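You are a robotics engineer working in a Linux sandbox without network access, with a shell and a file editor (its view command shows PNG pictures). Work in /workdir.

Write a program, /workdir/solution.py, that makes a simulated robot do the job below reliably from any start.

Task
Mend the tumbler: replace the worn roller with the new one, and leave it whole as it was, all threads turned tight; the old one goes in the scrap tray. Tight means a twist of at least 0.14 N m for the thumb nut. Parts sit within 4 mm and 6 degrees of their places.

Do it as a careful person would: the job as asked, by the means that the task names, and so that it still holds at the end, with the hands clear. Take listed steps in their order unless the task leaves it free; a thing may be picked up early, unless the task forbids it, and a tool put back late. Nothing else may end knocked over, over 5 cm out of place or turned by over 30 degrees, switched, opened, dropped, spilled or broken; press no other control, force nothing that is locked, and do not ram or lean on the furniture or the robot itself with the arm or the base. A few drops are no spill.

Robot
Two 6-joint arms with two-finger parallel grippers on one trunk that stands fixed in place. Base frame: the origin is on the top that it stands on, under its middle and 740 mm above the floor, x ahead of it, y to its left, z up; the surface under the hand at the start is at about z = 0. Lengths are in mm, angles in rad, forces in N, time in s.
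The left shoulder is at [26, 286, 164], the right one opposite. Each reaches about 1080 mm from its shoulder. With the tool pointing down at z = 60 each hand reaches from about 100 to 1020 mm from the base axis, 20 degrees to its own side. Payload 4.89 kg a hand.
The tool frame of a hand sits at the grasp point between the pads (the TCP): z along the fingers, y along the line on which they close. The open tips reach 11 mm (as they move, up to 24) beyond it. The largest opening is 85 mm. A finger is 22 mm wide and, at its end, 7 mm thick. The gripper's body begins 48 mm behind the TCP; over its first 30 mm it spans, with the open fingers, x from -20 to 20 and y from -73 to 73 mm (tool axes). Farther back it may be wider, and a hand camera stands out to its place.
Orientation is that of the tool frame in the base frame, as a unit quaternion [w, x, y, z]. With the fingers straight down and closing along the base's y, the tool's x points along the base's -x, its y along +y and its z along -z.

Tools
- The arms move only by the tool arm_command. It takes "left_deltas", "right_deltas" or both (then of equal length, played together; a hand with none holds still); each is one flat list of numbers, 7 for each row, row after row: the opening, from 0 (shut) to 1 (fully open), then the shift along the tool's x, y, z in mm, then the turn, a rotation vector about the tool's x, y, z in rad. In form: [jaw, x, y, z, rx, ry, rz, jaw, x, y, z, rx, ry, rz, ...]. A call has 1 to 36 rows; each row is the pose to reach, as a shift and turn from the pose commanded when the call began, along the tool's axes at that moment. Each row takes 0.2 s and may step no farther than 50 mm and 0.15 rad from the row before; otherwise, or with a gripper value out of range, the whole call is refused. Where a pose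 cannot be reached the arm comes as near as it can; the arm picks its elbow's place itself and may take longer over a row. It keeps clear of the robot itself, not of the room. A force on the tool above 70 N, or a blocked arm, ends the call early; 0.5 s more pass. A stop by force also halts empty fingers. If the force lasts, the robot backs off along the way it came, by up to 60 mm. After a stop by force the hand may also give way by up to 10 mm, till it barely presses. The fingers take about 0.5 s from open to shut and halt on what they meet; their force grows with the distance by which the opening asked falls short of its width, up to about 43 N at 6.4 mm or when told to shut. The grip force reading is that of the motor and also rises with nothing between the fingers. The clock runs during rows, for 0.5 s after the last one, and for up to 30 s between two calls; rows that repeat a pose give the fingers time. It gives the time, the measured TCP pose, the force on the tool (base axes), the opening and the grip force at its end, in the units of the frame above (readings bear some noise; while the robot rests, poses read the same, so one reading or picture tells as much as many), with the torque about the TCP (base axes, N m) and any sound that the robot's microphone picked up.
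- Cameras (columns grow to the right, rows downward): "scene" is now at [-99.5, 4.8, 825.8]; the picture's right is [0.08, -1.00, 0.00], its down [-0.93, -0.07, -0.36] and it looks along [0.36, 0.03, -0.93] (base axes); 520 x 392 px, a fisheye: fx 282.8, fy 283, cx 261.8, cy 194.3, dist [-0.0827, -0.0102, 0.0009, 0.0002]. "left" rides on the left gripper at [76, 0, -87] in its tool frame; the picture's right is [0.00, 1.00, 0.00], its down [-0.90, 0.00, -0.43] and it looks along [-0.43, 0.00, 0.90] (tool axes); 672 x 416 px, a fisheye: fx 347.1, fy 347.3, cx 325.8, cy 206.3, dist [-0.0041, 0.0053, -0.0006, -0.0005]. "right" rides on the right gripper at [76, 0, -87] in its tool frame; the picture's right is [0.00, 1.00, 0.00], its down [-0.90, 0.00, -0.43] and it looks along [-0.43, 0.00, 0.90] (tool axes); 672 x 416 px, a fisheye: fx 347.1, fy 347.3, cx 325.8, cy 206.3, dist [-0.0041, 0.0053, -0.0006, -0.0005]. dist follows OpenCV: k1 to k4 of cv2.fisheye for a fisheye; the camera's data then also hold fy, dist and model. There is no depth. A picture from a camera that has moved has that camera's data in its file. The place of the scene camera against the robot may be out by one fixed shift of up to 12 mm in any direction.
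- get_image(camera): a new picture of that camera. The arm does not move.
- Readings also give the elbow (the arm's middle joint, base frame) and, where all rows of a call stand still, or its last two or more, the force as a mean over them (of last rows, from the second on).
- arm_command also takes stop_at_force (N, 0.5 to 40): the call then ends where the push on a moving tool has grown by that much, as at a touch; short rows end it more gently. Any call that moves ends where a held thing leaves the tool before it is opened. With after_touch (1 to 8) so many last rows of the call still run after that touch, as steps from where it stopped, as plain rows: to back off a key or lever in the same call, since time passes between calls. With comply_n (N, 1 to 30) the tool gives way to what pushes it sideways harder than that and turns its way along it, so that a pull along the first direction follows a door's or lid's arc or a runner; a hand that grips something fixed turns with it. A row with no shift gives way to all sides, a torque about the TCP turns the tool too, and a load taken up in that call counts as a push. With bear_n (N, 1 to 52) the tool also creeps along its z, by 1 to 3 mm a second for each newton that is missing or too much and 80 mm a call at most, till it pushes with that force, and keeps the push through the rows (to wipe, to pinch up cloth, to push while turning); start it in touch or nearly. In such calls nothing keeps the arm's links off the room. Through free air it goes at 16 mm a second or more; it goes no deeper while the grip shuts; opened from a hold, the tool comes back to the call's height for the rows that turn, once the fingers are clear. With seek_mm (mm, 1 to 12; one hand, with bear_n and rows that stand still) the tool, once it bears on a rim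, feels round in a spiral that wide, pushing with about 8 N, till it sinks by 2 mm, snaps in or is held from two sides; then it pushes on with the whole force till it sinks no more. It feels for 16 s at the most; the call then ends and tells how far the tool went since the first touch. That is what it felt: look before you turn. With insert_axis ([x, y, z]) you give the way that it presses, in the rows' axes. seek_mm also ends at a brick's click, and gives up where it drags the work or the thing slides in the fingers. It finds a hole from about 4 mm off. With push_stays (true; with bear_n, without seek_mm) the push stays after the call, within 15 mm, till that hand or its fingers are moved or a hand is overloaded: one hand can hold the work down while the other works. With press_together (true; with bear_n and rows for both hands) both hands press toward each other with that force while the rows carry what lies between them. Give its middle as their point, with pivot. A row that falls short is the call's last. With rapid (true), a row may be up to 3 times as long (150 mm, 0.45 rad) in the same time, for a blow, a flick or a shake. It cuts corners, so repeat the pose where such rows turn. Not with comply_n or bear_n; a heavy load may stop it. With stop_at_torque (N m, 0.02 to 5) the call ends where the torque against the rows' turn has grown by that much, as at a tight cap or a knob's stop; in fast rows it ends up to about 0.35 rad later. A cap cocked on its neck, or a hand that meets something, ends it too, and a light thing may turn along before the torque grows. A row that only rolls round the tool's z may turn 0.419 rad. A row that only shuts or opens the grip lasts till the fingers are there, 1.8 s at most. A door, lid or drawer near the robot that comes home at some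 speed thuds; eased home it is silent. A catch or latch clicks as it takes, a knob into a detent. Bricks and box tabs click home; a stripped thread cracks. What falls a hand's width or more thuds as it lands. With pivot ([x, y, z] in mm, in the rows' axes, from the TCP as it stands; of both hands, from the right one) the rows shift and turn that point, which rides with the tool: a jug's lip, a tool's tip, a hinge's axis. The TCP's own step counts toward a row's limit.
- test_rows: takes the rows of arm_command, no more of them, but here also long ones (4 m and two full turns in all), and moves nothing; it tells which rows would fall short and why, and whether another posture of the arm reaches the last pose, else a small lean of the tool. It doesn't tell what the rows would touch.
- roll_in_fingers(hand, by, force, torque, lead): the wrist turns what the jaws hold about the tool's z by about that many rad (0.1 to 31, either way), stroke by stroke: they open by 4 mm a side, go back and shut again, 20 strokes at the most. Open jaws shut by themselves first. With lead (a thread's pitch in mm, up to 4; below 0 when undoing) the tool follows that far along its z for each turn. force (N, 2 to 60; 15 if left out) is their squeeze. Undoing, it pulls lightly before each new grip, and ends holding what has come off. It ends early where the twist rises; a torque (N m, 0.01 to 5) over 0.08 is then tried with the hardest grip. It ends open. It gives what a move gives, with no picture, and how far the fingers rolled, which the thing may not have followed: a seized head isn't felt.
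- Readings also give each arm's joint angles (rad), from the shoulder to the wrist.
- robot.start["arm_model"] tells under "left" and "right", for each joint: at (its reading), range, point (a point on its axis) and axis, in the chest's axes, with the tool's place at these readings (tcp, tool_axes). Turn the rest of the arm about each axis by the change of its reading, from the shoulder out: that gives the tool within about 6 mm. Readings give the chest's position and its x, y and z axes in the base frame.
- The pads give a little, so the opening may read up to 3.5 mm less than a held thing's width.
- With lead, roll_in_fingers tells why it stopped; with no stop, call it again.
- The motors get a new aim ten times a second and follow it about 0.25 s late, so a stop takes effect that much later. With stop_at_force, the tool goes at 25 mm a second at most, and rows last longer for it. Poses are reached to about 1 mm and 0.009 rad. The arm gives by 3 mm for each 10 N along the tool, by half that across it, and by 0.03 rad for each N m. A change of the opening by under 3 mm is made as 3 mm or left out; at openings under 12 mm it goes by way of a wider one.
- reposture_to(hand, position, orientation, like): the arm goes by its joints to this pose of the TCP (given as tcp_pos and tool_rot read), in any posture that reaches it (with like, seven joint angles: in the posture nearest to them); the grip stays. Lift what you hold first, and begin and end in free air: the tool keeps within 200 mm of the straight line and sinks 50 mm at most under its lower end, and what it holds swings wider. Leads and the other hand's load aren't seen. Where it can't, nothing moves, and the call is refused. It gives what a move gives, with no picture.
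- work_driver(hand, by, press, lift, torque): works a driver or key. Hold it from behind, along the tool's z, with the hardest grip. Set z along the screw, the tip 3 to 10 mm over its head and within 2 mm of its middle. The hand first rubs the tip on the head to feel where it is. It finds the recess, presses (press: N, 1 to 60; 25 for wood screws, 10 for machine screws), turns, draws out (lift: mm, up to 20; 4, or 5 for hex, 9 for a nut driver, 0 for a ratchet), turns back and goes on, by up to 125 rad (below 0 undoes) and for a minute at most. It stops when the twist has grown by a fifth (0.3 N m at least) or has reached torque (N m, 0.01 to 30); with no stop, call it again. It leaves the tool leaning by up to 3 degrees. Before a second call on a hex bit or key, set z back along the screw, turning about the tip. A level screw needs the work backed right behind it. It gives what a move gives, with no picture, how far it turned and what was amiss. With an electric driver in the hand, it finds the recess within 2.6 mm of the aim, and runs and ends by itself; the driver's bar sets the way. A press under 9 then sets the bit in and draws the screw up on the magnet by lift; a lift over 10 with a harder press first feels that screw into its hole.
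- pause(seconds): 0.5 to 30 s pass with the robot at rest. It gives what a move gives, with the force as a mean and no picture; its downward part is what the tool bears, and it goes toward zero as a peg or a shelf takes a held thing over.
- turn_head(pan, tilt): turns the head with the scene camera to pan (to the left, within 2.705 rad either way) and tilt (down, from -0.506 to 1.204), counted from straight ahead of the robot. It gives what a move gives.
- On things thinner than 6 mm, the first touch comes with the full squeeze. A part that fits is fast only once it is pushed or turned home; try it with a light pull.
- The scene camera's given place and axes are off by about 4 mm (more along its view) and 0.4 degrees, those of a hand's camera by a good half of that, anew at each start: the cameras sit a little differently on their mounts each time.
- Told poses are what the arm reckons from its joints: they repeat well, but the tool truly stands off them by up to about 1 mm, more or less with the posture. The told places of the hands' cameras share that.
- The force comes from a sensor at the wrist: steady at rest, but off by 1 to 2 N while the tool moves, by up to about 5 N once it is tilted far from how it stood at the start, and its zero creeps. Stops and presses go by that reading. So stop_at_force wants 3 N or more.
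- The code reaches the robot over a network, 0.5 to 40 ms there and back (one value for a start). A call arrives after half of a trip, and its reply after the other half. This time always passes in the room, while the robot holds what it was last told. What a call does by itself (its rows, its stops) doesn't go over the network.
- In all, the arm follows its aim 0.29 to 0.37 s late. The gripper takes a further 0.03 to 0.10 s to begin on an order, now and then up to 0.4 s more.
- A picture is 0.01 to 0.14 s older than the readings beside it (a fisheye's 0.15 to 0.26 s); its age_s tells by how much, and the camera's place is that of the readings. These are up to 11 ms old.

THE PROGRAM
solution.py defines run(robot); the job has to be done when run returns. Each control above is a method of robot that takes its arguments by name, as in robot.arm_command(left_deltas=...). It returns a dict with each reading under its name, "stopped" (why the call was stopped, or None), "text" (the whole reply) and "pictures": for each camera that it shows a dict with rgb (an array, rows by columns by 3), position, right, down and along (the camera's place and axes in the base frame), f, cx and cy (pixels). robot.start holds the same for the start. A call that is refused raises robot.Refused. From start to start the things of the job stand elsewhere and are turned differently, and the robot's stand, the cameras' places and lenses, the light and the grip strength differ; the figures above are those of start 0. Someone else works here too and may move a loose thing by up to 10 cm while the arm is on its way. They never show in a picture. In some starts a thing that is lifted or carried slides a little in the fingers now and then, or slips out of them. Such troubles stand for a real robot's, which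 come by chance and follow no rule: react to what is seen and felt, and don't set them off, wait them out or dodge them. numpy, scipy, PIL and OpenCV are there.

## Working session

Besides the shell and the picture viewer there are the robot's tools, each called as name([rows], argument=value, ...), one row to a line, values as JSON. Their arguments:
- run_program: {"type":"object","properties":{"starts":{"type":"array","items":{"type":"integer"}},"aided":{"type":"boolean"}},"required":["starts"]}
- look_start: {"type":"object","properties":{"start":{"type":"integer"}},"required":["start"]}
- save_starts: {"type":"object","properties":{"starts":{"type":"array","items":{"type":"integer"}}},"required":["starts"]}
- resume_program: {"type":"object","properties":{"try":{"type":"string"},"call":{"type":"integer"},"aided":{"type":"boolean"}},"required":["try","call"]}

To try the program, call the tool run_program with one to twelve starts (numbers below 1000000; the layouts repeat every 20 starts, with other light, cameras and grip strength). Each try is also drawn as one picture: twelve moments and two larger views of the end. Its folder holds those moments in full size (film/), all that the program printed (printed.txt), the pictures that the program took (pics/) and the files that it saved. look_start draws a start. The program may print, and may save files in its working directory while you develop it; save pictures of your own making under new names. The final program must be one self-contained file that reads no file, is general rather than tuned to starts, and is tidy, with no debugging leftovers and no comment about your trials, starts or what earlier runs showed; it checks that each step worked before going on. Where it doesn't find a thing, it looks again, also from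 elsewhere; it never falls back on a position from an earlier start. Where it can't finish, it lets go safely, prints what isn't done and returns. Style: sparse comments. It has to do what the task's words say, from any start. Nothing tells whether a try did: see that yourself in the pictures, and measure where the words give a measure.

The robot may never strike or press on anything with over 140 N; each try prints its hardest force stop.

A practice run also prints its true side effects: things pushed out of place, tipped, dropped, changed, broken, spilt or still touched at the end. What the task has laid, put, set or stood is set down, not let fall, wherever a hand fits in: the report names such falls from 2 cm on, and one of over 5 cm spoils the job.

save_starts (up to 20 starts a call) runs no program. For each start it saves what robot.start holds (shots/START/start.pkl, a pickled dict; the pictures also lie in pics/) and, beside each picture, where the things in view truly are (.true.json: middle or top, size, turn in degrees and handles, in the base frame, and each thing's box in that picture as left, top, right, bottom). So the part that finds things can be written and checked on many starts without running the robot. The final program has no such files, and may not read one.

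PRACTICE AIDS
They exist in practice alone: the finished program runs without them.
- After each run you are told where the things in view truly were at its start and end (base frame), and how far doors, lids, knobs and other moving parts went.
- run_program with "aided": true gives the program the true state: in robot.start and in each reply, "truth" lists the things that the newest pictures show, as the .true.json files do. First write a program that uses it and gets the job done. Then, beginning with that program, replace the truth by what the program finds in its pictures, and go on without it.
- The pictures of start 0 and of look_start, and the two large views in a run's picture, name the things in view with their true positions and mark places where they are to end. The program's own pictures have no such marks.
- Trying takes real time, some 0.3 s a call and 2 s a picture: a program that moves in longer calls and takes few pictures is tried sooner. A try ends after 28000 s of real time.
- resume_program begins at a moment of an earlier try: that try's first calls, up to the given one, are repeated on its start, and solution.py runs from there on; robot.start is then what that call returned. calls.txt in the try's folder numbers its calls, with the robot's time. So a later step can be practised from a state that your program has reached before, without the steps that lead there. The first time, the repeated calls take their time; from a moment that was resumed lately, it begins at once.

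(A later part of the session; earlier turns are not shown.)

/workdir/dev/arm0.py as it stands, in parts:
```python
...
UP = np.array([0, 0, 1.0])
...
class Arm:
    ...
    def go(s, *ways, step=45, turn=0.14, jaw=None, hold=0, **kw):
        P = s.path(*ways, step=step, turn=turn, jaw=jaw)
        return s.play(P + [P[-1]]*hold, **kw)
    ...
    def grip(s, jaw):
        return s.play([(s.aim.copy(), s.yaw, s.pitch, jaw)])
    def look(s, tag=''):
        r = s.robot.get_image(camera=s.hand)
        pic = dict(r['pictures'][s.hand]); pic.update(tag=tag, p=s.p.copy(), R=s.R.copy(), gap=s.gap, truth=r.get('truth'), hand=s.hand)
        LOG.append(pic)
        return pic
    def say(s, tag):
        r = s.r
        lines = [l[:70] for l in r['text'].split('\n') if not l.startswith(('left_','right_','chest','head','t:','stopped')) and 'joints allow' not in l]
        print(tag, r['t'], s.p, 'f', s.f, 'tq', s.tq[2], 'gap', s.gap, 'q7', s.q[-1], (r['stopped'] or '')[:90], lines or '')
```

run_program(starts=[2,4,5,8,9,13,14,15], aided=true)

```text
start 2: the program ran to its end; ended at 463 s after 224 calls; force stops 0; side effects: none; picture: runs/006_start2/film.png
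truly, at the start (base frame, mm): rock tumbler base middle [190.0, 2.0, 51.0], turned -66.0 degrees; black idle roller middle [208.0, 15.0, 70.0], turned -66.0 degrees; new roller middle [198.0, 231.0, 16.0], turned -44.0 degrees; bearing keeper middle [162.0, 63.0, 83.0], turned -66.0 degrees; bearing keeper middle [213.0, -50.0, 83.0], turned -66.0 degrees; tumbler barrel middle [188.0, 6.0, 101.0], turned -66.0 degrees; thumb nut middle [213.0, -50.0, 97.0], turned -66.0 degrees; worn roller middle [170.0, -7.0, 70.0], turned -66.0 degrees; scrap tray top [351.0, 215.0, 4.0], turned -90.0 degrees; leaflet middle [559.0, -24.0, 133.0], turned -86.0 degrees; scrap tray middle [351.0, 215.0, 14.0], turned -90.0 degrees; label feeder middle [272.0, 665.0, 38.0], turned -90.0 degrees; address label middle [232.0, 665.0, 75.0], turned -90.0 degrees; roller cradle middle [245.0, 196.0, 13.0], turned -105.0 degrees
truly, at the end (base frame, mm): rock tumbler base middle [190.0, 1.0, 51.0], turned -66.0 degrees; black idle roller middle [209.0, 13.0, 70.0], turned -66.0 degrees; new roller middle [200.0, 232.0, 16.0], turned -44.0 degrees; bearing keeper middle [164.0, 62.0, 83.0], turned -65.0 degrees; bearing keeper middle [214.0, -52.0, 83.0], turned -69.0 degrees; tumbler barrel middle [171.0, -4.0, 77.0], turned -66.0 degrees; thumb nut middle [163.0, 62.0, 97.0], turned 104.0 degrees; thumb nut middle [214.0, -51.0, 99.0], turned -108.0 degrees; worn roller middle [351.0, 213.0, 16.0], turned -90.0 degrees; scrap tray top [351.0, 215.0, 4.0], turned -90.0 degrees; purple amethyst sprig middle [438.0, -440.0, 36.0], turned -90.0 degrees; orange carnelian sprig middle [377.0, -440.0, 36.0], turned -90.0 degrees; red garnet sprig middle [438.0, -500.0, 36.0], turned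 -90.0 degrees; green aventurine sprig middle [377.0, -500.0, 36.0], turned -90.0 degrees; orange carnelian sprig middle [316.0, -440.0, 36.0], turned -90.0 degrees; yellow citrine sprig middle [316.0, -500.0, 36.0], turned -90.0 degrees

start 4: the program ran to its end; ended at 440 s after 224 calls; force stops 0; side effects: none; picture: runs/006_start4/film.png
truly, at the start (base frame, mm): rock tumbler base middle [359.0, -83.0, 51.0], turned -94.0 degrees; black idle roller middle [381.0, -80.0, 70.0], turned -94.0 degrees; new roller middle [176.0, 83.0, 12.0], turned -5.0 degrees; bearing keeper middle [364.0, -16.0, 83.0], turned -94.0 degrees; bearing keeper middle [355.0, -141.0, 83.0], turned -94.0 degrees; tumbler barrel middle [359.0, -78.0, 101.0], turned -94.0 degrees; thumb nut middle [364.0, -17.0, 97.0], turned -94.0 degrees; thumb nut middle [355.0, -140.0, 97.0], turned -94.0 degrees; worn roller middle [337.0, -82.0, 70.0], turned -94.0 degrees; scrap tray top [401.0, 165.0, 4.0], turned -90.0 degrees; leaflet middle [585.0, -95.0, 133.0], turned -88.0 degrees; scrap tray middle [401.0, 165.0, 14.0], turned -90.0 degrees; purple amethyst sprig middle [488.0, -490.0, 36.0], turned -90.0 degrees; leaflet middle [630.0, -600.0, 133.0], turned -90.0 degrees; orange carnelian sprig middle [427.0, -490.0, 36.0], turned -90.0 degrees; red garnet sprig middle [488.0, -550.0, 36.0], turned -90.0 degrees
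truly, at the end (base frame, mm): rock tumbler base middle [359.0, -83.0, 51.0], turned -94.0 degrees; black idle roller middle [381.0, -80.0, 70.0], turned -94.0 degrees; new roller middle [337.0, -81.0, 70.0], turned -94.0 degrees; bearing keeper middle [364.0, -16.0, 83.0], turned -95.0 degrees; bearing keeper middle [354.0, -141.0, 83.0], turned -95.0 degrees; tumbler barrel middle [359.0, -77.0, 100.0], turned -94.0 degrees; thumb nut middle [355.0, -140.0, 100.0], turned 41.0 degrees; worn roller middle [400.0, 164.0, 16.0], turned -90.0 degrees; scrap tray top [401.0, 165.0, 4.0], turned -90.0 degrees; orange carnelian sprig middle [427.0, -490.0, 36.0], turned -90.0 degrees; orange carnelian sprig middle [366.0, -490.0, 36.0], turned -90.0 degrees; purple amethyst sprig middle [488.0, -490.0, 36.0], turned -90.0 degrees; green aventurine sprig middle [305.0, -490.0, 36.0], turned -90.0 degrees; green aventurine sprig middle [427.0, -550.0, 36.0], turned -90.0 degrees; yellow citrine sprig middle [366.0, -550.0, 36.0], turned -90.0 degrees; red garnet sprig middle [488.0, -550.0, 36.0], turned -90.0 degrees

start 5: the program ran to its end; ended at 471 s after 226 calls; force stops 0; side effects: none; picture: runs/006_start5/film.png
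truly, at the start (base frame, mm): rock tumbler base middle [264.0, -80.0, 51.0], turned -82.0 degrees; black idle roller middle [286.0, -73.0, 70.0], turned -82.0 degrees; new roller middle [379.0, -80.0, 12.0], turned 95.0 degrees; bearing keeper middle [256.0, -14.0, 83.0], turned -82.0 degrees; bearing keeper middle [272.0, -137.0, 83.0], turned -82.0 degrees; tumbler barrel middle [264.0, -75.0, 101.0], turned -82.0 degrees; thumb nut middle [256.0, -14.0, 97.0], turned -82.0 degrees; thumb nut middle [272.0, -137.0, 97.0], turned -82.0 degrees; worn roller middle [243.0, -83.0, 70.0], turned -82.0 degrees; scrap tray top [401.0, 165.0, 4.0], turned -90.0 degrees; scrap tray middle [401.0, 165.0, 14.0], turned -90.0 degrees; purple amethyst sprig middle [488.0, -490.0, 36.0], turned -90.0 degrees; orange carnelian sprig middle [427.0, -490.0, 36.0], turned -90.0 degrees; leaflet middle [593.0, -108.0, 133.0], turned -87.0 degrees; red garnet sprig middle [488.0, -550.0, 36.0], turned -90.0 degrees; orange carnelian sprig middle [366.0, -490.0, 36.0], turned -90.0 degrees
truly, at the end (base frame, mm): rock tumbler base middle [264.0, -81.0, 51.0], turned -82.0 degrees; black idle roller middle [285.0, -73.0, 70.0], turned -82.0 degrees; new roller middle [242.0, -84.0, 70.0], turned -82.0 degrees; bearing keeper middle [254.0, -14.0, 83.0], turned -82.0 degrees; bearing keeper middle [272.0, -137.0, 83.0], turned -82.0 degrees; tumbler barrel middle [263.0, -76.0, 100.0], turned -82.0 degrees; thumb nut middle [254.0, -14.0, 97.0], turned 58.0 degrees; thumb nut middle [271.0, -137.0, 97.0], turned 67.0 degrees; worn roller middle [402.0, 163.0, 16.0], turned -90.0 degrees; scrap tray top [401.0, 165.0, 4.0], turned -90.0 degrees; orange carnelian sprig middle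 [427.0, -490.0, 36.0], turned -90.0 degrees; orange carnelian sprig middle [366.0, -490.0, 36.0], turned -90.0 degrees; purple amethyst sprig middle [488.0, -490.0, 36.0], turned -90.0 degrees; green aventurine sprig middle [305.0, -490.0, 36.0], turned -90.0 degrees; green aventurine sprig middle [427.0, -550.0, 36.0], turned -90.0 degrees; yellow citrine sprig middle [366.0, -550.0, 36.0], turned -90.0 degrees

start 8: the program ran to its end; ended at 358 s after 204 calls; force stops 0; side effects: none; picture: runs/006_start8/film.png
truly, at the start (base frame, mm): rock tumbler base middle [417.0, -61.0, 51.0], turned -81.0 degrees; black idle roller middle [438.0, -53.0, 70.0], turned -81.0 degrees; new roller middle [226.0, 224.0, 12.0], turned -83.0 degrees; bearing keeper middle [406.0, 5.0, 83.0], turned -81.0 degrees; bearing keeper middle [426.0, -117.0, 83.0], turned -81.0 degrees; tumbler barrel middle [416.0, -56.0, 101.0], turned -81.0 degrees; thumb nut middle [406.0, 5.0, 97.0], turned -81.0 degrees; thumb nut middle [426.0, -117.0, 97.0], turned -81.0 degrees; worn roller middle [395.0, -64.0, 70.0], turned -81.0 degrees; scrap tray top [401.0, 165.0, 4.0], turned -90.0 degrees; leaflet middle [615.0, -39.0, 133.0], turned -89.0 degrees; scrap tray middle [401.0, 165.0, 14.0], turned -90.0 degrees; purple amethyst sprig middle [488.0, -490.0, 36.0], turned -90.0 degrees; orange carnelian sprig middle [427.0, -490.0, 36.0], turned -90.0 degrees; steel parts tray middle [351.0, -295.0, 7.0], turned -90.0 degrees; roller cradle middle [281.0, 155.0, 13.0], turned -90.0 degrees
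truly, at the end (base frame, mm): rock tumbler base middle [418.0, -60.0, 51.0], turned -80.0 degrees; black idle roller middle [438.0, -51.0, 70.0], turned -79.0 degrees; new roller middle [396.0, -64.0, 70.0], turned -80.0 degrees; bearing keeper middle [405.0, 6.0, 83.0], turned -79.0 degrees; bearing keeper middle [428.0, -117.0, 83.0], turned -79.0 degrees; tumbler barrel middle [417.0, -56.0, 101.0], turned -79.0 degrees; thumb nut middle [405.0, 6.0, 103.0], turned -64.0 degrees; thumb nut middle [415.0, -114.0, 102.0], turned 43.0 degrees; worn roller middle [402.0, 163.0, 16.0], turned -90.0 degrees; scrap tray top [401.0, 165.0, 4.0], turned -90.0 degrees; orange carnelian sprig middle [427.0, -490.0, 36.0], turned -90.0 degrees; orange carnelian sprig middle [366.0, -490.0, 36.0], turned -90.0 degrees; purple amethyst sprig middle [488.0, -490.0, 36.0], turned -90.0 degrees; green aventurine sprig middle [305.0, -490.0, 36.0], turned -90.0 degrees; green aventurine sprig middle [427.0, -550.0, 36.0], turned -90.0 degrees; yellow citrine sprig middle [366.0, -550.0, 36.0], turned -90.0 degrees

start 9: the program ran to its end; ended at 390 s after 208 calls; force stops 0; side effects: none; picture: runs/006_start9/film.png
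truly, at the start (base frame, mm): rock tumbler base middle [217.0, -13.0, 51.0], turned -89.0 degrees; black idle roller middle [239.0, -8.0, 70.0], turned -89.0 degrees; new roller middle [221.0, 187.0, 17.0], turned 161.0 degrees; bearing keeper middle [216.0, 54.0, 83.0], turned -89.0 degrees; bearing keeper middle [218.0, -70.0, 83.0], turned -89.0 degrees; tumbler barrel middle [217.0, -8.0, 101.0], turned -89.0 degrees; thumb nut middle [216.0, 54.0, 97.0], turned -89.0 degrees; thumb nut middle [218.0, -70.0, 97.0], turned -89.0 degrees; worn roller middle [195.0, -13.0, 70.0], turned -89.0 degrees; scrap tray top [416.0, 99.0, 4.0], turned 83.0 degrees; leaflet middle [615.0, -87.0, 133.0], turned -90.0 degrees; steel parts tray middle [351.0, -295.0, 7.0], turned -90.0 degrees; purple amethyst sprig middle [488.0, -490.0, 36.0], turned -90.0 degrees; orange carnelian sprig middle [427.0, -490.0, 36.0], turned -90.0 degrees; orange carnelian sprig middle [366.0, -490.0, 36.0], turned -90.0 degrees; scrap tray middle [416.0, 99.0, 14.0], turned 83.0 degrees
truly, at the end (base frame, mm): rock tumbler base middle [217.0, -13.0, 51.0], turned -89.0 degrees; black idle roller middle [239.0, -8.0, 70.0], turned -89.0 degrees; new roller middle [194.0, -14.0, 70.0], turned -89.0 degrees; bearing keeper middle [216.0, 54.0, 83.0], turned -89.0 degrees; bearing keeper middle [218.0, -71.0, 83.0], turned -87.0 degrees; tumbler barrel middle [217.0, -8.0, 100.0], turned -89.0 degrees; thumb nut middle [215.0, 54.0, 99.0], turned -174.0 degrees; thumb nut middle [218.0, -70.0, 102.0], turned -112.0 degrees; worn roller middle [416.0, 98.0, 16.0], turned -97.0 degrees; scrap tray top [416.0, 99.0, 4.0], turned 83.0 degrees; orange carnelian sprig middle [427.0, -490.0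, 36.0], turned -90.0 degrees; orange carnelian sprig middle [366.0, -490.0, 36.0], turned -90.0 degrees; purple amethyst sprig middle [488.0, -490.0, 36.0], turned -90.0 degrees; green aventurine sprig middle [305.0, -490.0, 36.0], turned -90.0 degrees; green aventurine sprig middle [427.0, -550.0, 36.0], turned -90.0 degrees; yellow citrine sprig middle [366.0, -550.0, 36.0], turned -90.0 degrees

start 13: the program ran to its end; ended at 433 s after 216 calls; force stops 0; side effects: none; picture: runs/006_start13/film.png
truly, at the start (base frame, mm): rock tumbler base middle [187.0, -21.0, 51.0], turned -110.0 degrees; black idle roller middle [210.0, -24.0, 70.0], turned -110.0 degrees; new roller middle [387.0, -52.0, 12.0], turned 126.0 degrees; bearing keeper middle [211.0, 42.0, 83.0], turned -110.0 degrees; bearing keeper middle [168.0, -74.0, 83.0], turned -110.0 degrees; tumbler barrel middle [189.0, -16.0, 101.0], turned -110.0 degrees; thumb nut middle [211.0, 42.0, 97.0], turned -110.0 degrees; thumb nut middle [168.0, -74.0, 97.0], turned -110.0 degrees; worn roller middle [167.0, -13.0, 70.0], turned -110.0 degrees; scrap tray top [401.0, 165.0, 4.0], turned -90.0 degrees; leaflet middle [582.0, -38.0, 133.0], turned -91.0 degrees; scrap tray middle [401.0, 165.0, 14.0], turned -90.0 degrees; purple amethyst sprig middle [488.0, -490.0, 36.0], turned -90.0 degrees; orange carnelian sprig middle [427.0, -490.0, 36.0], turned -90.0 degrees; leaflet middle [630.0, -600.0, 133.0], turned -90.0 degrees; steel parts tray middle [351.0, -295.0, 7.0], turned -90.0 degrees
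truly, at the end (base frame, mm): rock tumbler base middle [188.0, -21.0, 51.0], turned -110.0 degrees; black idle roller middle [210.0, -24.0, 70.0], turned -110.0 degrees; new roller middle [167.0, -13.0, 70.0], turned -110.0 degrees; bearing keeper middle [211.0, 42.0, 83.0], turned -110.0 degrees; bearing keeper middle [168.0, -75.0, 83.0], turned -111.0 degrees; tumbler barrel middle [189.0, -17.0, 100.0], turned -110.0 degrees; thumb nut middle [211.0, 42.0, 97.0], turned 28.0 degrees; thumb nut middle [298.0, -241.0, 10.0], turned 175.0 degrees; worn roller middle [401.0, 163.0, 16.0], turned -90.0 degrees; scrap tray top [401.0, 165.0, 4.0], turned -90.0 degrees; orange carnelian sprig middle [427.0, -490.0, 36.0], turned -90.0 degrees; orange carnelian sprig middle [366.0, -490.0, 36.0], turned -90.0 degrees; purple amethyst sprig middle [488.0, -490.0, 36.0], turned -90.0 degrees; green aventurine sprig middle [305.0, -490.0, 36.0], turned -90.0 degrees; green aventurine sprig middle [427.0, -550.0, 36.0], turned -90.0 degrees; yellow citrine sprig middle [366.0, -550.0, 36.0], turned -90.0 degrees

start 14: the program ran to its end; ended at 433 s after 218 calls; force stops 1, the hardest at 113 N; side effects: none; picture: runs/006_start14/film.png
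truly, at the start (base frame, mm): rock tumbler base middle [399.0, -74.0, 51.0], turned -95.0 degrees; black idle roller middle [422.0, -72.0, 70.0], turned -95.0 degrees; new roller middle [156.0, 85.0, 12.0], turned 86.0 degrees; bearing keeper middle [405.0, -7.0, 83.0], turned -95.0 degrees; bearing keeper middle [394.0, -131.0, 83.0], turned -95.0 degrees; tumbler barrel middle [400.0, -69.0, 101.0], turned -95.0 degrees; thumb nut middle [405.0, -8.0, 97.0], turned -95.0 degrees; thumb nut middle [394.0, -131.0, 97.0], turned -95.0 degrees; worn roller middle [378.0, -72.0, 70.0], turned -95.0 degrees; scrap tray top [375.0, 184.0, 4.0], turned 94.0 degrees; leaflet middle [601.0, -51.0, 133.0], turned -91.0 degrees; steel parts tray middle [351.0, -295.0, 7.0], turned -90.0 degrees; purple amethyst sprig middle [488.0, -490.0, 36.0], turned -90.0 degrees; scrap tray middle [375.0, 184.0, 14.0], turned 94.0 degrees; orange carnelian sprig middle [427.0, -490.0, 36.0], turned -90.0 degrees; orange carnelian sprig middle [366.0, -490.0, 36.0], turned -90.0 degrees
truly, at the end (base frame, mm): rock tumbler base middle [399.0, -74.0, 51.0], turned -95.0 degrees; black idle roller middle [422.0, -71.0, 70.0], turned -95.0 degrees; new roller middle [377.0, -72.0, 70.0], turned -95.0 degrees; bearing keeper middle [405.0, -7.0, 83.0], turned -95.0 degrees; bearing keeper middle [394.0, -131.0, 83.0], turned -95.0 degrees; tumbler barrel middle [400.0, -70.0, 100.0], turned -95.0 degrees; thumb nut middle [405.0, -7.0, 97.0], turned 59.0 degrees; thumb nut middle [394.0, -131.0, 103.0], turned 38.0 degrees; worn roller middle [375.0, 183.0, 16.0], turned -86.0 degrees; scrap tray top [375.0, 184.0, 4.0], turned 94.0 degrees; orange carnelian sprig middle [427.0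, -490.0, 36.0], turned -90.0 degrees; orange carnelian sprig middle [366.0, -490.0, 36.0], turned -90.0 degrees; purple amethyst sprig middle [488.0, -490.0, 36.0], turned -90.0 degrees; green aventurine sprig middle [305.0, -490.0, 36.0], turned -90.0 degrees; green aventurine sprig middle [427.0, -550.0, 36.0], turned -90.0 degrees; yellow citrine sprig middle [366.0, -550.0, 36.0], turned -90.0 degrees

start 15: the program ran to its end; ended at 384 s after 202 calls; force stops 0; side effects: none; picture: runs/006_start15/film.png
truly, at the start (base frame, mm): rock tumbler base middle [233.0, -74.0, 51.0], turned -106.0 degrees; black idle roller middle [256.0, -75.0, 70.0], turned -106.0 degrees; new roller middle [166.0, 135.0, 12.0], turned -21.0 degrees; bearing keeper middle [251.0, -9.0, 83.0], turned -106.0 degrees; bearing keeper middle [218.0, -129.0, 83.0], turned -106.0 degrees; tumbler barrel middle [235.0, -69.0, 101.0], turned -106.0 degrees; thumb nut middle [251.0, -9.0, 97.0], turned -106.0 degrees; thumb nut middle [218.0, -128.0, 97.0], turned -106.0 degrees; worn roller middle [212.0, -67.0, 70.0], turned -106.0 degrees; scrap tray top [401.0, 165.0, 4.0], turned -90.0 degrees; leaflet middle [600.0, -48.0, 133.0], turned -94.0 degrees; scrap tray middle [401.0, 165.0, 14.0], turned -90.0 degrees; steel parts tray middle [351.0, -295.0, 7.0], turned -90.0 degrees; purple amethyst sprig middle [488.0, -490.0, 36.0], turned -90.0 degrees; orange carnelian sprig middle [427.0, -490.0, 36.0], turned -90.0 degrees; orange carnelian sprig middle [366.0, -490.0, 36.0], turned -90.0 degrees
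truly, at the end (base frame, mm): rock tumbler base middle [232.0, -74.0, 51.0], turned -105.0 degrees; black idle roller middle [255.0, -75.0, 70.0], turned -105.0 degrees; new roller middle [211.0, -67.0, 70.0], turned -105.0 degrees; bearing keeper middle [251.0, -9.0, 83.0], turned -106.0 degrees; bearing keeper middle [217.0, -129.0, 83.0], turned -106.0 degrees; tumbler barrel middle [234.0, -69.0, 101.0], turned -105.0 degrees; thumb nut middle [250.0, -9.0, 102.0], turned -146.0 degrees; thumb nut middle [217.0, -128.0, 103.0], turned -19.0 degrees; worn roller middle [402.0, 163.0, 16.0], turned -90.0 degrees; scrap tray top [401.0, 165.0, 4.0], turned -90.0 degrees; orange carnelian sprig middle [427.0, -490.0, 36.0], turned -90.0 degrees; orange carnelian sprig middle [366.0, -490.0, 36.0], turned -90.0 degrees; purple amethyst sprig middle [488.0, -490.0, 36.0], turned -90.0 degrees; green aventurine sprig middle [305.0, -490.0, 36.0], turned -90.0 degrees; green aventurine sprig middle [427.0, -550.0, 36.0], turned -90.0 degrees; yellow citrine sprig middle [366.0, -550.0, 36.0], turned -90.0 degrees
```

```bash
cd /workdir; short(){ sed -n '/^worn up/,$p' $1 | sed -E "s/stopped in row ([0-9]+) \(right hand\): /S\1 /; s/stopped in row ([0-9]+) \(left hand\): /S\1 /; s/the force on the tool changed.*/F/; s/'size': \[[^]]*\], //; s/, 'foot_top_z.*\}//; s/ +/ /g" | cut -c1-170; }; for s in 4; do echo == $s; short runs/006_start$s/out.txt; done; for s in 13 14; do echo == $s; short runs/006_start$s/out.txt | sed -n '/^nut /,$p' | head -12; done; echo == 2;  short runs/006_start2/out.txt | head -8
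```

```text
== 4
worn up 210.3 [336.7 -79.4 105.2] f [ 0.1 0.1 -0.9] tq 0.0 gap 19.6 q7 -0.813 
worn touch want 34.5 216.4 [400. 165.3 39.7] f [0.4 0.6 1.3] tq 0.0 gap 19.6 q7 -1.25 S5 F
{'name': 'new roller', 'centre': [176.0, 83.0, 12.0], 'yaw': -5.0, 'tilt': 170
new 225.8 [174.4 82.6 25.6] f [0.4 0. 0.3] tq 0.02 gap 20.0 q7 0.773 
{'name': 'new roller', 'centre': [337.0, -81.0, 126.0], 'yaw': -94.0, 'tilt': 169 [337.3 -79.8 140.1]
new touch want 83.6 234.9 [336.9 -80. 86.9] f [-0.6 0.1 -0.8] tq -0.05 gap 19.6 q7 -0.81 S13 F
{'name': 'new roller', 'centre': [337.0, -81.0, 70.0], 'yaw': -94.0, 'tilt': 180 [336.90599516 -81.69194649 0. ]
keeper 245.7 [ 303.4 -250.4 35.1] f [0. 0. 0.5] tq 0.01 gap 16.0 q7 0.138 
keeper touch want 107.5 254.8 [ 355.1 -140.4 108.8] f [-0.2 -0.1 0.6] tq 0.01 gap 16.0 q7 0.492 S22 F
{'name': 'bearing keeper', 'centre': [354.0, -141.0, 83.0], 'yaw': -95.0, 'tilt': 0 [ 354.87628526 -140.08773978 0. ]
keeper 262.4 [ 300.9 -289.6 36.4] f [ 0.4 -0.1 0.9] tq 0.0 gap 16.0 q7 -0.014 
keeper touch want 107.5 268.6 [363.6 -16.3 128.8] f [-0.3 0.2 0.2] tq 0.0 gap 16.0 q7 0.731 S5 F
{'name': 'bearing keeper', 'centre': [364.0, -16.0, 83.0], 'yaw': -95.0, 'tilt': 0 [363.526088 -16.38979755 0. ]
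nut 275.8 [ 377.4 -245.2 29.1] f [ 0.2 -0.2 0.4] tq 0.01 gap 21.2 q7 0.129 
nut touch want 123.5 283.8 [ 353.9 -141. 125. ] f [-0.2 0. -0.7] tq 0.0 gap 21.2 q7 -2.897 S8 F
stroke 287.6 [ 354.1 -140.9 123.3] f [-0.1 0.3 -0.3] tq 0.02 gap 21.2 q7 2.887 
stroke 295.6 [ 354. -140.5 122.8] f [-0.4 4.8 0.5] tq 0.02 gap 21.2 q7 2.897 
stroke 304.5 [ 353.9 -140.9 122.1] f [-0.5 0.2 0.5] tq -0.01 gap 21.6 q7 2.899 
stroke 312.6 [ 354. -140.7 120.7] f [-0.2 0.7 0. ] tq 0.02 gap 21.6 q7 2.901 
stroke 317.4 [ 353.8 -140.8 120.6] f [ 0.4 -0.1 0.2] tq -0.02 gap 21.6 q7 -2.904 S2 the torque grew by the amount asked; the commanded pose is 
rest 318.4 [ 353.8 -140.8 120.6] f [ 0.4 -0.4 0.3] tq -0.02 gap 21.6 q7 -2.904 
open 319.8 [ 353.7 -140.8 120.6] f [ 0. -0.1 0.3] tq 0.0 gap 32.4 q7 -2.901 
tight 327.7 [ 354.3 -140.1 120.6] f [ 0.4 -0.4 0.1] tq 0.0 gap 32.4 q7 -0.904 ['fingers rolled: 2.007', 'strokes: 2']
{'name': 'thumb nut', 'centre': [355.0, -140.0, 100.0], 'yaw': 41.0, 'tilt': 0
nut 333.8 [ 416.6 -247.3 28.9] f [0.4 0. 0.1] tq 0.03 gap 21.2 q7 0.112 
nut touch want 123.5 342.6 [363.7 -16.7 125.4] f [-0.1 -0.2 0.5] tq 0.01 gap 21.2 q7 -2.897 S9 F
stroke 346.4 [363.5 -16.7 123.6] f [-3. -3.4 -0.3] tq 0.03 gap 21.2 q7 2.896 
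stroke 354.7 [364.3 -15.6 123.4] f [ 0.8 -0.7 -0.4] tq 0.02 gap 21.2 q7 2.896 
stroke 363.5 [364.3 -15.6 122.2] f [0.9 0.1 0.2] tq 0.03 gap 21.2 q7 2.901 
stroke 372.7 [364. -15.7 121.2] f [ 1.7 -0.7 -0.1] tq 0.04 gap 21.2 q7 2.897 
stroke 380.8 [363.8 -16.1 120.7] f [ 0.5 -0.8 -0.3] tq 0.04 gap 21.6 q7 2.897 
stroke 389.0 [363.9 -15.8 119.5] f [-0.1 -0.5 -0.1] tq 0.03 gap 21.6 q7 2.901 
stroke 397.4 [363.9 -16. 118.1] f [-0.4 0.4 0. ] tq 0.04 gap 21.6 q7 2.897 
stroke 406.1 [362.7 -16.8 117.9] f [ 2.3 0.1 -0.4] tq -0.04 gap 21.2 q7 0.15 S11 the torque grew by the amount asked; the commanded pose is 
rest 407.1 [362.8 -16.8 117.9] f [ 3.3 0.5 -0.1] tq 0.02 gap 21.2 q7 0.138 
open 408.6 [362. -16.7 117.9] f [ 0.5 0. -0.1] tq 0.03 gap 32.4 q7 0.138 
tight 420.3 [362.1 -16.9 118. ] f [ 0.6 -0.1 -0.5] tq 0.03 gap 32.4 q7 0.312 the twist at the wrist rose to the torque asked for ['fingers rolled: 0.14', 'strokes: 2']
{'name': 'thumb nut', 'centre': [363.0, -17.0, 97.0], 'yaw': 80.0, 'tilt': 0
barrel 427.6 [ 395.3 -341.1 41.6] f [-1.6 -2. 3. ] tq -0.05 gap 50.1 q7 -0.162 
barrel touch want 111.0 434.0 [359.1 -78. 109.9] f [ 0.3 0.1 -3. ] tq 0.02 gap 50.1 q7 -0.944 S7 F
== 13
nut 300.9 [ 357.1 -244.8 29.1] f [ 0.4 -0.1 0. ] tq 0.01 gap 0.0 q7 0.129 
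nut touch want 123.5 310.1 [167.8 -74.8 125.8] f [0.2 0.1 0.4] tq 0.0 gap 0.0 q7 -2.901 S8 F
stroke 314.0 [168.1 -75.3 125.8] f [ 0.2 -0.1 3.5] tq 0.0 gap 0.0 q7 2.894 
stroke 319.7 [168.4 -75.3 125.9] f [ 0.2 -0.6 1.5] tq 0.0 gap 0.0 q7 -2.655 S4 the held thing left the tool; the commanded pose is now the 
rest 320.7 [168.3 -75.2 125.9] f [ 0. -0.2 0. ] tq 0.01 gap 0.0 q7 -2.67 
open 322.3 [168.3 -75.2 125.9] f [ 0. -0.1 -0.1] tq 0.0 gap 32.1 q7 -2.67 
tight 324.8 [168.3 -75.2 125.9] f [ 0.2 -0.2 -0.1] tq 0.0 gap 0.0 q7 -2.67 the jaws are shut, and hold nothing ['fingers rolled: 0.0', 'strokes: 0']
{'name': 'thumb nut', 'centre': [297.0, -241.0, 10.0], 'yaw': 175.0, 'tilt': 0
nut 332.9 [ 416. -247.1 29.4] f [-0.3 0.2 0.2] tq 0.01 gap 21.6 q7 0.108 
nut touch want 123.5 343.0 [210.6 41.7 122.6] f [-0.3 -0.4 0.5] tq 0.02 gap 21.6 q7 -2.896 S10 F
stroke 346.9 [210.9 41.6 121.7] f [-3.3 -4.3 1.1] tq 0.03 gap 21.6 q7 2.892 
stroke 355.5 [211.2 42.5 120.4] f [-1.8 -0.1 -0.1] tq 0.03 gap 21.6 q7 2.899 
== 14
nut 285.4 [ 375.2 -268.5 29.7] f [-0.4 -0.3 0.7] tq -0.03 gap 21.3 q7 0.051 ['stops so far: 1, the hardest at 113 N']
nut touch want 123.5 293.4 [ 394.2 -130.9 126.4] f [-0.4 -0.3 0.4] tq -0.03 gap 21.3 q7 -2.899 S7 F
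stroke 297.5 [ 394.3 -131.4 125.2] f [-0.5 -0.7 -0.3] tq -0.01 gap 21.3 q7 1.386 S14 the torque grew by the amount asked; the commanded pose is ['stops so far: 1, the har
rest 298.5 [ 394.3 -131.4 125. ] f [-0.4 -0.5 -0.1] tq -0.02 gap 21.3 q7 1.395 ['stops so far: 1, the hardest at 113 N']
open 299.9 [ 394.3 -131.4 125. ] f [-0.4 -0.5 0.1] tq -0.02 gap 32.5 q7 1.395 ['stops so far: 1, the hardest at 113 N']
tight 314.6 [ 393.7 -131.1 124.4] f [-0.2 -0.8 0.3] tq -0.03 gap 32.5 q7 2.339 ['stops so far: 1, the hardest at 113 N', 'fingers rolled: 2.007', 'strokes: 2']
{'name': 'thumb nut', 'centre': [394.0, -131.0, 103.0], 'yaw': 38.0, 'tilt': 0
nut 320.8 [ 417.2 -246.8 29. ] f [-0.7 -0.6 0.5] tq -0.02 gap 21.7 q7 0.106 ['stops so far: 1, the hardest at 113 N']
nut touch want 123.5 329.6 [405.4 -7.2 125.6] f [-0.5 -1.1 0.9] tq -0.03 gap 21.7 q7 -2.901 S8 F
stroke 333.4 [404.8 -7.4 124.2] f [-0.6 -3.1 -1.3] tq -0.04 gap 21.7 q7 2.899 ['stops so far: 1, the hardest at 113 N']
stroke 341.1 [405.2 -7.3 123.5] f [ 0.2 -1. 0. ] tq -0.01 gap 22.0 q7 2.902 ['stops so far: 1, the hardest at 113 N']
stroke 350.1 [405.1 -7.6 122.6] f [-0.5 -4.3 0.5] tq 0.01 gap 22.0 q7 2.902 ['stops so far: 1, the hardest at 113 N']
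== 2
worn up 221.6 [169.7 -5.8 106.2] f [-0.1 -0.5 -2.2] tq -0.01 gap 19.6 q7 -0.141 
worn touch want 34.5 228.9 [350.9 214.9 34.4] f [-0.4 0. 1.8] tq -0.02 gap 19.6 q7 -1.346 S9 F
{'name': 'new roller', 'centre': [198.0, 231.0, 16.0], 'yaw': -44.0, 'tilt': 6
new 239.5 [197.1 232.8 49.5] f [-2. 3.4 11.2] tq 0.0 gap 0.0 q7 -0.438 
{'name': 'new roller', 'centre': [200.0, 232.0, 16.0], 'yaw': -44.0, 'tilt': 13 [169.8 -5.6 139.8]
new touch want 193.7 250.8 [ 150.1 -164.5 189.7] f [ 0.2 0.4 -0.1] tq -0.01 gap 0.0 q7 -0.215 
{'name': 'new roller', 'centre': [200.0, 232.0, 16.0], 'yaw': -44.0, 'tilt': 13 [170.36984151 -7.70617287 0. ]
keeper 262.3 [ 252.2 -200.6 34.8] f [-0.7 -0.2 0.4] tq 0.02 gap 16.1 q7 0.377 
```

```bash
cd /workdir; cat > dev/short.sh <<'EOF'
sed -E "s/stopped in row ([0-9]+) \((right|left) hand\): /S\1 /; s/the force on the tool changed.*/F/; s/the torque grew.*/T/; s/'size': \[[^]]*\], //; s/, 'foot_top_z.*\}//; s/ +/ /g" | cut -c1-150
EOF
for s in 2 4 5 8 9 13 14 15; do echo == $s; grep -v "^stroke.*q7 -\?2.[89][0-9]* *$" runs/006_start$s/out.txt | grep -E "touch|left the|hardest at|out of reach|^stroke.*stopped" | grep -v "^stroke.*\['stops so" | sh dev/short.sh | awk '{ if ($2=="touch") printf "%s:%s/%s ", $1,$4,$8 $9; else if (n++<3) printf "\n  %s\n", $0 }' | sed 's/\]f*//g'; echo; done; python3 - <<'EOF'
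import pickle
for s in (13,14):
    L=pickle.load(open(f'/workdir/runs/006_start{s}/log.pkl','rb'))
    last={}
    for i,l in enumerate(L):
        if l['tag'] in('nut tray',): print(s,i,l['tag'],[t['centre'] for t in l['truth'] if t['name']=='thumb nut'])
EOF
```

```text
== 2
barrel:41.0/-289.943.2 nut:28.8/-197.329.8 nut:28.8/-197.330.3 keeper:35.0/-200.236.7 keeper:35.0/-239.936.4 worn:34.5/34.4 new:193.7/-164.5189.7 keeper:107.5/109.3 keeper:107.5/128.1 nut:123.5/125.9 
  stroke 338.8 [213.1 -50.5 121.2 f [-0.3 -0.6 -1.  tq 0.04 gap 22.1 q7 0.546 S12 T
nut:123.5/126.9 
  stroke 427.2 [162.9 62.4 119.8 f [-2.4 0.5 -0.1 tq -0.1 gap 21.2 q7 0.209 S11 T
barrel:111.0/109.2 
== 4
barrel:41.0/-339.843.2 nut:28.8/-246.429.9 nut:28.8/-246.929.6 keeper:35.0/-250.536.1 keeper:35.0/-290.135.8 worn:34.5/39.7 new:83.6/86.9 keeper:107.5/-140.4108.8 keeper:107.5/128.8 nut:123.5/-141.125. 
  stroke 317.4 [ 353.8 -140.8 120.6 f [ 0.4 -0.1 0.2 tq -0.02 gap 21.6 q7 -2.904 S2 T
nut:123.5/125.4 
  stroke 406.1 [362.7 -16.8 117.9 f [ 2.3 0.1 -0.4 tq -0.04 gap 21.2 q7 0.15 S11 T
barrel:111.0/109.9 
== 5
barrel:41.0/-339.543.2 nut:28.8/-246.730.2 nut:28.8/-247.30.2 keeper:35.0/-250.436.7 keeper:35.0/-290.135.7 worn:34.5/34.6 new:84.4/86.9 keeper:107.5/-136.9108.4 keeper:107.5/106.7 nut:123.5/-137.122.2 
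  stroke 353.1 [ 272.6 -136.7 115.3 f [ 2.8 1.5 -0.4 tq -0.03 gap 21.2 q7 0.159 S11 T
nut:123.5/122.6 
  stroke 437.0 [255. -13.8 116.3 f [ 2. 1.4 -0.3 tq -0.04 gap 21.2 q7 0.143 S11 T
barrel:111.0/110.1 
== 8
barrel:41.0/-340.243.2 nut:28.8/-246.829.8 nut:28.8/-247.130.1 keeper:35.0/-250.536.1 keeper:35.0/-290.335.8 worn:34.5/33.8 new:83.7/87.4 keeper:107.5/-117.5110.6 keeper:107.5/106.4 nut:123.5/-118.4126.7 
  stroke 301.2 [ 425.5 -123.3 127.3 f [-1.3 -0.1 -0.2 tq 0.07 gap 12.0 q7 -2.215 S5 T
nut:123.5/123. 
  stroke 327.8 [406. 6. 123. f [-0.6 -0.6 0.9 tq 0.02 gap 21.1 q7 -2.824 S3 T
barrel:111.0/110.2 
== 9
barrel:41.0/-338.943.3 nut:28.8/-247.229.8 nut:28.8/-246.930.1 keeper:35.0/-249.435.9 keeper:35.0/-289.836.2 worn:34.5/34. new:85.7/86.4 keeper:107.5/108.9 keeper:107.5/108.6 nut:123.5/122.2 
  stroke 303.7 [217.7 -70.3 122.1 f [-0.6 0.3 0.5 tq -0.01 gap 21.2 q7 -1.843 S5 T
nut:123.5/121.6 
  stroke 358.5 [215.6 53.6 118.  f [-0.9 -0.5 0.1 tq 0.0 gap 21.6 q7 0.407 S12 T
barrel:111.0/109.9 
== 13
barrel:41.0/-339.643. nut:28.8/-246.828.5 nut:28.8/-247.430.1 keeper:35.0/-250.635.8 keeper:35.0/-289.936.3 worn:34.5/33.7 new:82.2/84.9 keeper:107.5/109.7 keeper:107.5/109.1 nut:123.5/125.8 
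  stroke 319.7 [168.4 -75.3 125.9 f [ 0.2 -0.6 1.5 tq 0.0 gap 0.0 q7 -2.655 S4 the held thing left the tool; the commanded pose is now the 
nut:123.5/122.6 
  stroke 396.5 [211.2 42.2 116.1 f [ 2.8 3.1 -0.2 tq 0.02 gap 21.3 q7 0.197 S11 T
barrel:111.0/109.7 
== 14
barrel:41.0/-340.343. nut:28.8/-247.339.9 
  pull 154.7 [405. -7.7 131.  f [-0.1 -0.3 -0.7 tq -0.02 gap 21.7 q7 -2.899 ['stops so far: 1, the hardest at 113 N'
nut:28.8/-246.830.1 
  keeper 170.1 [ 393.7 -130.9 107.3 f [-0.2 -0.2 0.4 tq -0.01 gap 16.1 q7 0.49 ['stops so far: 1, the hardest at 113 N'

  keeper up 172.3 [ 393.3 -131.1 131.  f [-0.2 -0.1 -0.3 tq -0.02 gap 16.1 q7 0.49 ['stops so far: 1, the hardest at 113 N'
keeper:35.0/-250.636.4 keeper:35.0/-290.335.8 worn:34.5/33.9 new:87.2/86.9 keeper:107.5/-130.7111.9 keeper:107.5/108.7 nut:123.5/-130.9126.4 nut:123.5/125.6 barrel:111.0/109.9 
== 15
barrel:41.0/-340.143.3 nut:28.8/-246.429.8 nut:28.8/-246.930.1 keeper:35.0/-250.636.4 keeper:35.0/-289.736.1 worn:34.5/34.8 new:84.2/86.5 keeper:107.5/-128.5109. keeper:107.5/109.1 nut:123.5/-128.3125.1 
  stroke 309.2 [ 218.4 -128. 124.  f [ 0.7 -0.1 -0.1 tq -0.02 gap 21.6 q7 2.889 S16 T
nut:123.5/122.6 
  stroke 352.8 [251.3 -9.5 122.1 f [ 0.3 0.3 -0.1 tq 0.05 gap 21.1 q7 -1.691 S6 T
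barrel:111.0/109.1 
13 12 nut tray [[211.0, 42.0, 97.0], [378.0, -247.0, 10.0]]
13 16 nut tray [[416.0, -247.0, 10.0], [378.0, -247.0, 10.0]]
13 43 nut tray [[416.0, -247.0, 10.0], [357.0, -245.0, 10.0]]
13 46 nut tray [[416.0, -247.0, 10.0], [297.0, -241.0, 10.0]]
14 12 nut tray [[405.0, -8.0, 97.0], [375.0, -268.0, 10.0]]
14 16 nut tray [[417.0, -247.0, 10.0], [375.0, -268.0, 10.0]]
14 43 nut tray [[417.0, -247.0, 10.0], [375.0, -268.0, 10.0]]
14 46 nut tray [[417.0, -247.0, 10.0], [394.0, -131.0, 103.0]]
```

```bash
cd /workdir; python3 - <<'EOF'
import pickle,numpy as np,glob
for d in sorted(glob.glob('runs/00[56]_start*')):
    L=pickle.load(open(d+'/log.pkl','rb'))
    o=[]
    for i,l in enumerate(L):
        if l['tag'].endswith('held'):
            nm={'nut':'thumb nut','keeper':'bearing keeper','barrel':'tumbler barrel','worn':'worn roller','new':'new roller'}[l['tag'].split()[0]]
            c=[t for t in l['truth'] if t['name']==nm]
            if not c: o.append(nm[-3:]+'?'); continue
            t=min(c,key=lambda t:np.linalg.norm(np.array(t['centre'])-l['p']))
            r=l['R'].T@(np.array(t['centre'])-l['p'])
            o.append('%s(%.0f,%.0f,%d)'%(l['tag'][0],r[0],r[2],t['tilt']))
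    print(d[5:],' '.join(o))
EOF
grep -B3 -A1 "39.9\]" runs/006_start14/out.txt | cut -c1-250;  grep "^new 2" runs/006_start2/out.txt
```

```text
005_start0 b(-1,12,1) b(-1,12,1) n(0,20,0) n(-0,20,0) n(1,20,0) n(1,21,0) k(-1,24,0) k(-0,24,0) k(-1,25,0) k(-0,24,0) w(-2,16,0)
005_start1 b(-0,12,0) b(-0,12,0) n(-0,20,0) n(-0,20,0) n(0,20,0) n(1,20,0) k(-0,24,0) k(-0,24,0) k(0,24,0) k(-0,25,0) w(-1,16,0)
005_start12 b(0,11,1) b(0,12,0) n(-1,19,0) n(-1,19,0) n(-0,20,0) n(-0,20,0) k(-2,23,0) k(-2,24,0) k(-1,24,0) k(-1,24,0) w(-2,16,0)
005_start17 b(-0,11,1) b(-1,11,1) n(-1,21,0) n(-0,20,0) n(-1,19,0) n(-0,20,0) k(0,24,0) k(0,24,0) k(-0,23,0) k(0,23,0) w(-1,15,0)
005_start3 b(-1,12,0) b(-1,12,0) n(-2,19,1) n(-2,21,1) n(-1,22,0) n(-1,23,0) k(0,23,0) k(-0,24,0) k(1,25,0) k(0,27,1) w(-1,16,0)
005_start6 b(-0,12,0) b(-0,11,1) n(-0,19,0) n(0,19,0) n(-0,19,1) n(-0,20,1) k(-1,24,0) k(-1,24,0) k(-0,23,0) k(-1,24,0) w(-2,16,0)
006_start13 b(0,12,1) b(-0,12,1) n(-1,18,1) n(-2,19,1) n(-0,21,0) n(0,20,0) k(-1,24,0) k(0,24,0) k(0,24,0) k(1,24,0) w(-2,15,0) w(-2,15,0) n(3,13,2) n(3,13,2) k(-0,24,0) k(-1,24,0) n(-178,140,0) n(-0,20,0) b(1,10,0)
006_start14 b(-0,11,1) b(-0,11,1) n(-0,20,0) n(0,94,0) n(-0,19,0) n(-1,20,0) k(-0,24,0) k(-0,25,0) k(0,24,1) k(-0,24,1) w(-1,16,0) w(-2,16,0) n(2,14,2) n(2,17,1) k(1,26,0) k(-0,23,0) n(1,20,0) n(0,18,0) b(1,10,0)
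006_start15 b(-0,12,0) b(-0,12,0) n(-1,20,0) n(-0,20,0) n(1,20,0) n(1,20,0) k(-0,25,0) k(-0,25,0) k(-0,24,0) k(-0,24,0) w(-2,16,0) w(-2,16,0) n(-2,15,2) n(-2,15,2) k(-1,23,0) k(-1,23,0) n(-2,18,0) n(-1,19,0) b(-0,9,1)
006_start2 b(-0,11,1) b(-0,11,1) n(-1,20,0) n(-0,19,0) n(-1,20,0) n(-1,20,0) k(1,24,0) k(0,24,0) k(1,25,0) k(1,24,0) w(-1,16,0) w(-2,16,0) n(-3,74,13) n(205,123,13) k(0,23,0) k(-1,23,0) n(1,19,0) n(-1,19,0) b(0,10,0)
006_start4 b(0,11,1) b(-0,12,1) n(-1,20,0) n(-2,20,0) n(-1,20,0) n(-1,20,0) k(1,23,0) k(1,24,0) k(1,24,0) k(1,23,0) w(-2,16,0) w(-2,18,2) n(-2,14,169) n(-1,14,169) k(1,23,0) k(-1,24,0) n(1,19,0) n(0,19,0) b(-0,10,0)
006_start5 b(-1,11,0) b(-1,12,1) n(-1,21,0) n(-0,20,0) n(-1,21,0) n(0,20,0) k(-1,25,0) k(-0,24,0) k(1,24,0) k(0,23,0) w(-1,16,0) w(-1,16,0) n(3,14,2) n(3,14,2) k(-0,23,1) k(0,24,0) n(-0,19,0) n(-1,19,0) b(-1,10,0)
006_start8 b(-0,12,1) b(0,12,1) n(-0,20,0) n(0,20,0) n(0,20,0) n(0,20,0) k(1,24,0) k(-0,25,0) k(-0,24,0) k(-1,23,0) w(-2,16,1) w(-2,16,1) n(-2,15,2) n(-1,14,2) k(-1,24,0) k(1,23,0) n(-1,18,0) n(0,20,0) b(-0,11,0)
006_start9 b(-1,11,0) b(-1,12,0) n(1,20,0) n(-0,20,0) n(1,20,0) n(0,20,0) k(0,24,0) k(1,24,0) k(-1,24,1) k(-2,24,1) w(-1,16,1) w(-1,16,2) n(2,14,2) n(1,15,2) k(-0,23,0) k(-0,24,0) n(0,20,0) n(-0,18,0) b(-0,11,0)
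stroke 79.1 [ 394.2 -131.2  122.3] f [-0.4 -0.2  0. ] tq 0.0 gap 30.4 q7 2.896  
stroke 83.3 [ 393.8 -131.2  123.7] f [-0.4 -0.8 -0.4] tq 0.0 gap 21.7 q7 -2.901  
pull 85.1 [ 393.8 -131.1  131. ] f [-0.3 -0.3 -1. ] tq -0.01 gap 21.7 q7 -2.899  
nut touch want 28.8 93.8 [ 376.  -247.3   39.9] f [ 0.2 -0.7  0.4] tq 0.01 gap 0.0 q7 0.12 stopped in row 3 (right hand): the force on the tool changed by as much as was asked; the  ['stops so far: 1, the hardest at 113 N']
stroke 110.5 [405.1  -8.3 117.3] f [ 0.1 -0.3 -0.2] tq -0.01 gap 30.4 q7 2.899  ['stops so far: 1, the hardest at 113 N']
new 239.5 [197.1 232.8  49.5] f [-2.   3.4 11.2] tq 0.0 gap 0.0 q7 -0.438  
```

```bash
cd /workdir; grep -n -B2 -A1 " 353.1 s" runs/006_start5/calls.txt; cat > dev/ex5.py <<'EOF'
def run(robot):
    import sys; sys.stdout = open('out.txt', 'w', buffering=1)
    A = Arm(robot, 'right'); A.jaw = 30
    A.grip(0)
    y = A.yaw
    A.go((A.aim - 0.35*UP, y - 2.0), turn=0.3, hold=2); A.say('a')
    for k in range(22):
        A.go((A.aim, A.yaw - 0.07), hold=2)
        t = [t for t in A.look()['truth'] if t['name'] in ('rock tumbler base', 'thumb nut', 'bearing keeper')] if k % 3 == 0 else []
        A.say('%d %s' % (k, [(x['name'][-3:], x['yaw']) for x in t if x['centre'][2] > 40]))
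        if abs(A.tq[2]) > 0.9: break
EOF
cat dev/arm0.py dev/ex5.py > solution.py
```

```text
179-179 345.9 s arm_command
180-180 349.9 s arm_command
181:181 353.1 s arm_command
182-182 354.1 s pause
```

resume_program(try="006_start5", call=180, aided=true)

```text
start 5: the program ran to its end; ended at 383 s after 32 calls; force stops 0; side effects: tumbler nut1 is still touched; picture: runs/007_start5/film.png
truly, at the start (base frame, mm): rock tumbler base middle [264.0, -80.0, 51.0], turned -82.0 degrees; black idle roller middle [286.0, -73.0, 70.0], turned -82.0 degrees; new roller middle [379.0, -80.0, 12.0], turned 95.0 degrees; bearing keeper middle [256.0, -14.0, 83.0], turned -82.0 degrees; bearing keeper middle [272.0, -137.0, 83.0], turned -82.0 degrees; tumbler barrel middle [264.0, -75.0, 101.0], turned -82.0 degrees; thumb nut middle [256.0, -14.0, 97.0], turned -82.0 degrees; thumb nut middle [272.0, -137.0, 97.0], turned -82.0 degrees; worn roller middle [243.0, -83.0, 70.0], turned -82.0 degrees; scrap tray top [401.0, 165.0, 4.0], turned -90.0 degrees; scrap tray middle [401.0, 165.0, 14.0], turned -90.0 degrees; purple amethyst sprig middle [488.0, -490.0, 36.0], turned -90.0 degrees; orange carnelian sprig middle [427.0, -490.0, 36.0], turned -90.0 degrees; leaflet middle [593.0, -108.0, 133.0], turned -87.0 degrees; red garnet sprig middle [488.0, -550.0, 36.0], turned -90.0 degrees; orange carnelian sprig middle [366.0, -490.0, 36.0], turned -90.0 degrees
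truly, at the end (base frame, mm): rock tumbler base middle [264.0, -81.0, 51.0], turned -82.0 degrees; black idle roller middle [285.0, -73.0, 70.0], turned -82.0 degrees; new roller middle [242.0, -84.0, 70.0], turned -82.0 degrees; bearing keeper middle [255.0, -14.0, 83.0], turned -82.0 degrees; bearing keeper middle [272.0, -137.0, 83.0], turned -82.0 degrees; tumbler barrel middle [397.0, -340.0, 31.0], turned -180.0 degrees; thumb nut middle [416.0, -247.0, 10.0], turned -152.0 degrees; thumb nut middle [272.0, -137.0, 97.0], turned 63.0 degrees; worn roller middle [402.0, 163.0, 16.0], turned -90.0 degrees; scrap tray top [401.0, 165.0, 4.0], turned -90.0 degrees; steel parts tray middle [351.0, -295.0, 7.0], turned -90.0 degrees; roller cradle middle [281.0, 155.0, 13.0], turned -90.0 degrees; leaflet middle [593.0, -108.0, 133.0], turned -87.0 degrees; address label middle [282.0, 615.0, 75.0], turned -90.0 degrees; scrap tray middle [401.0, 165.0, 14.0], turned -90.0 degrees; label feeder middle [322.0, 615.0, 38.0], turned -90.0 degrees
```

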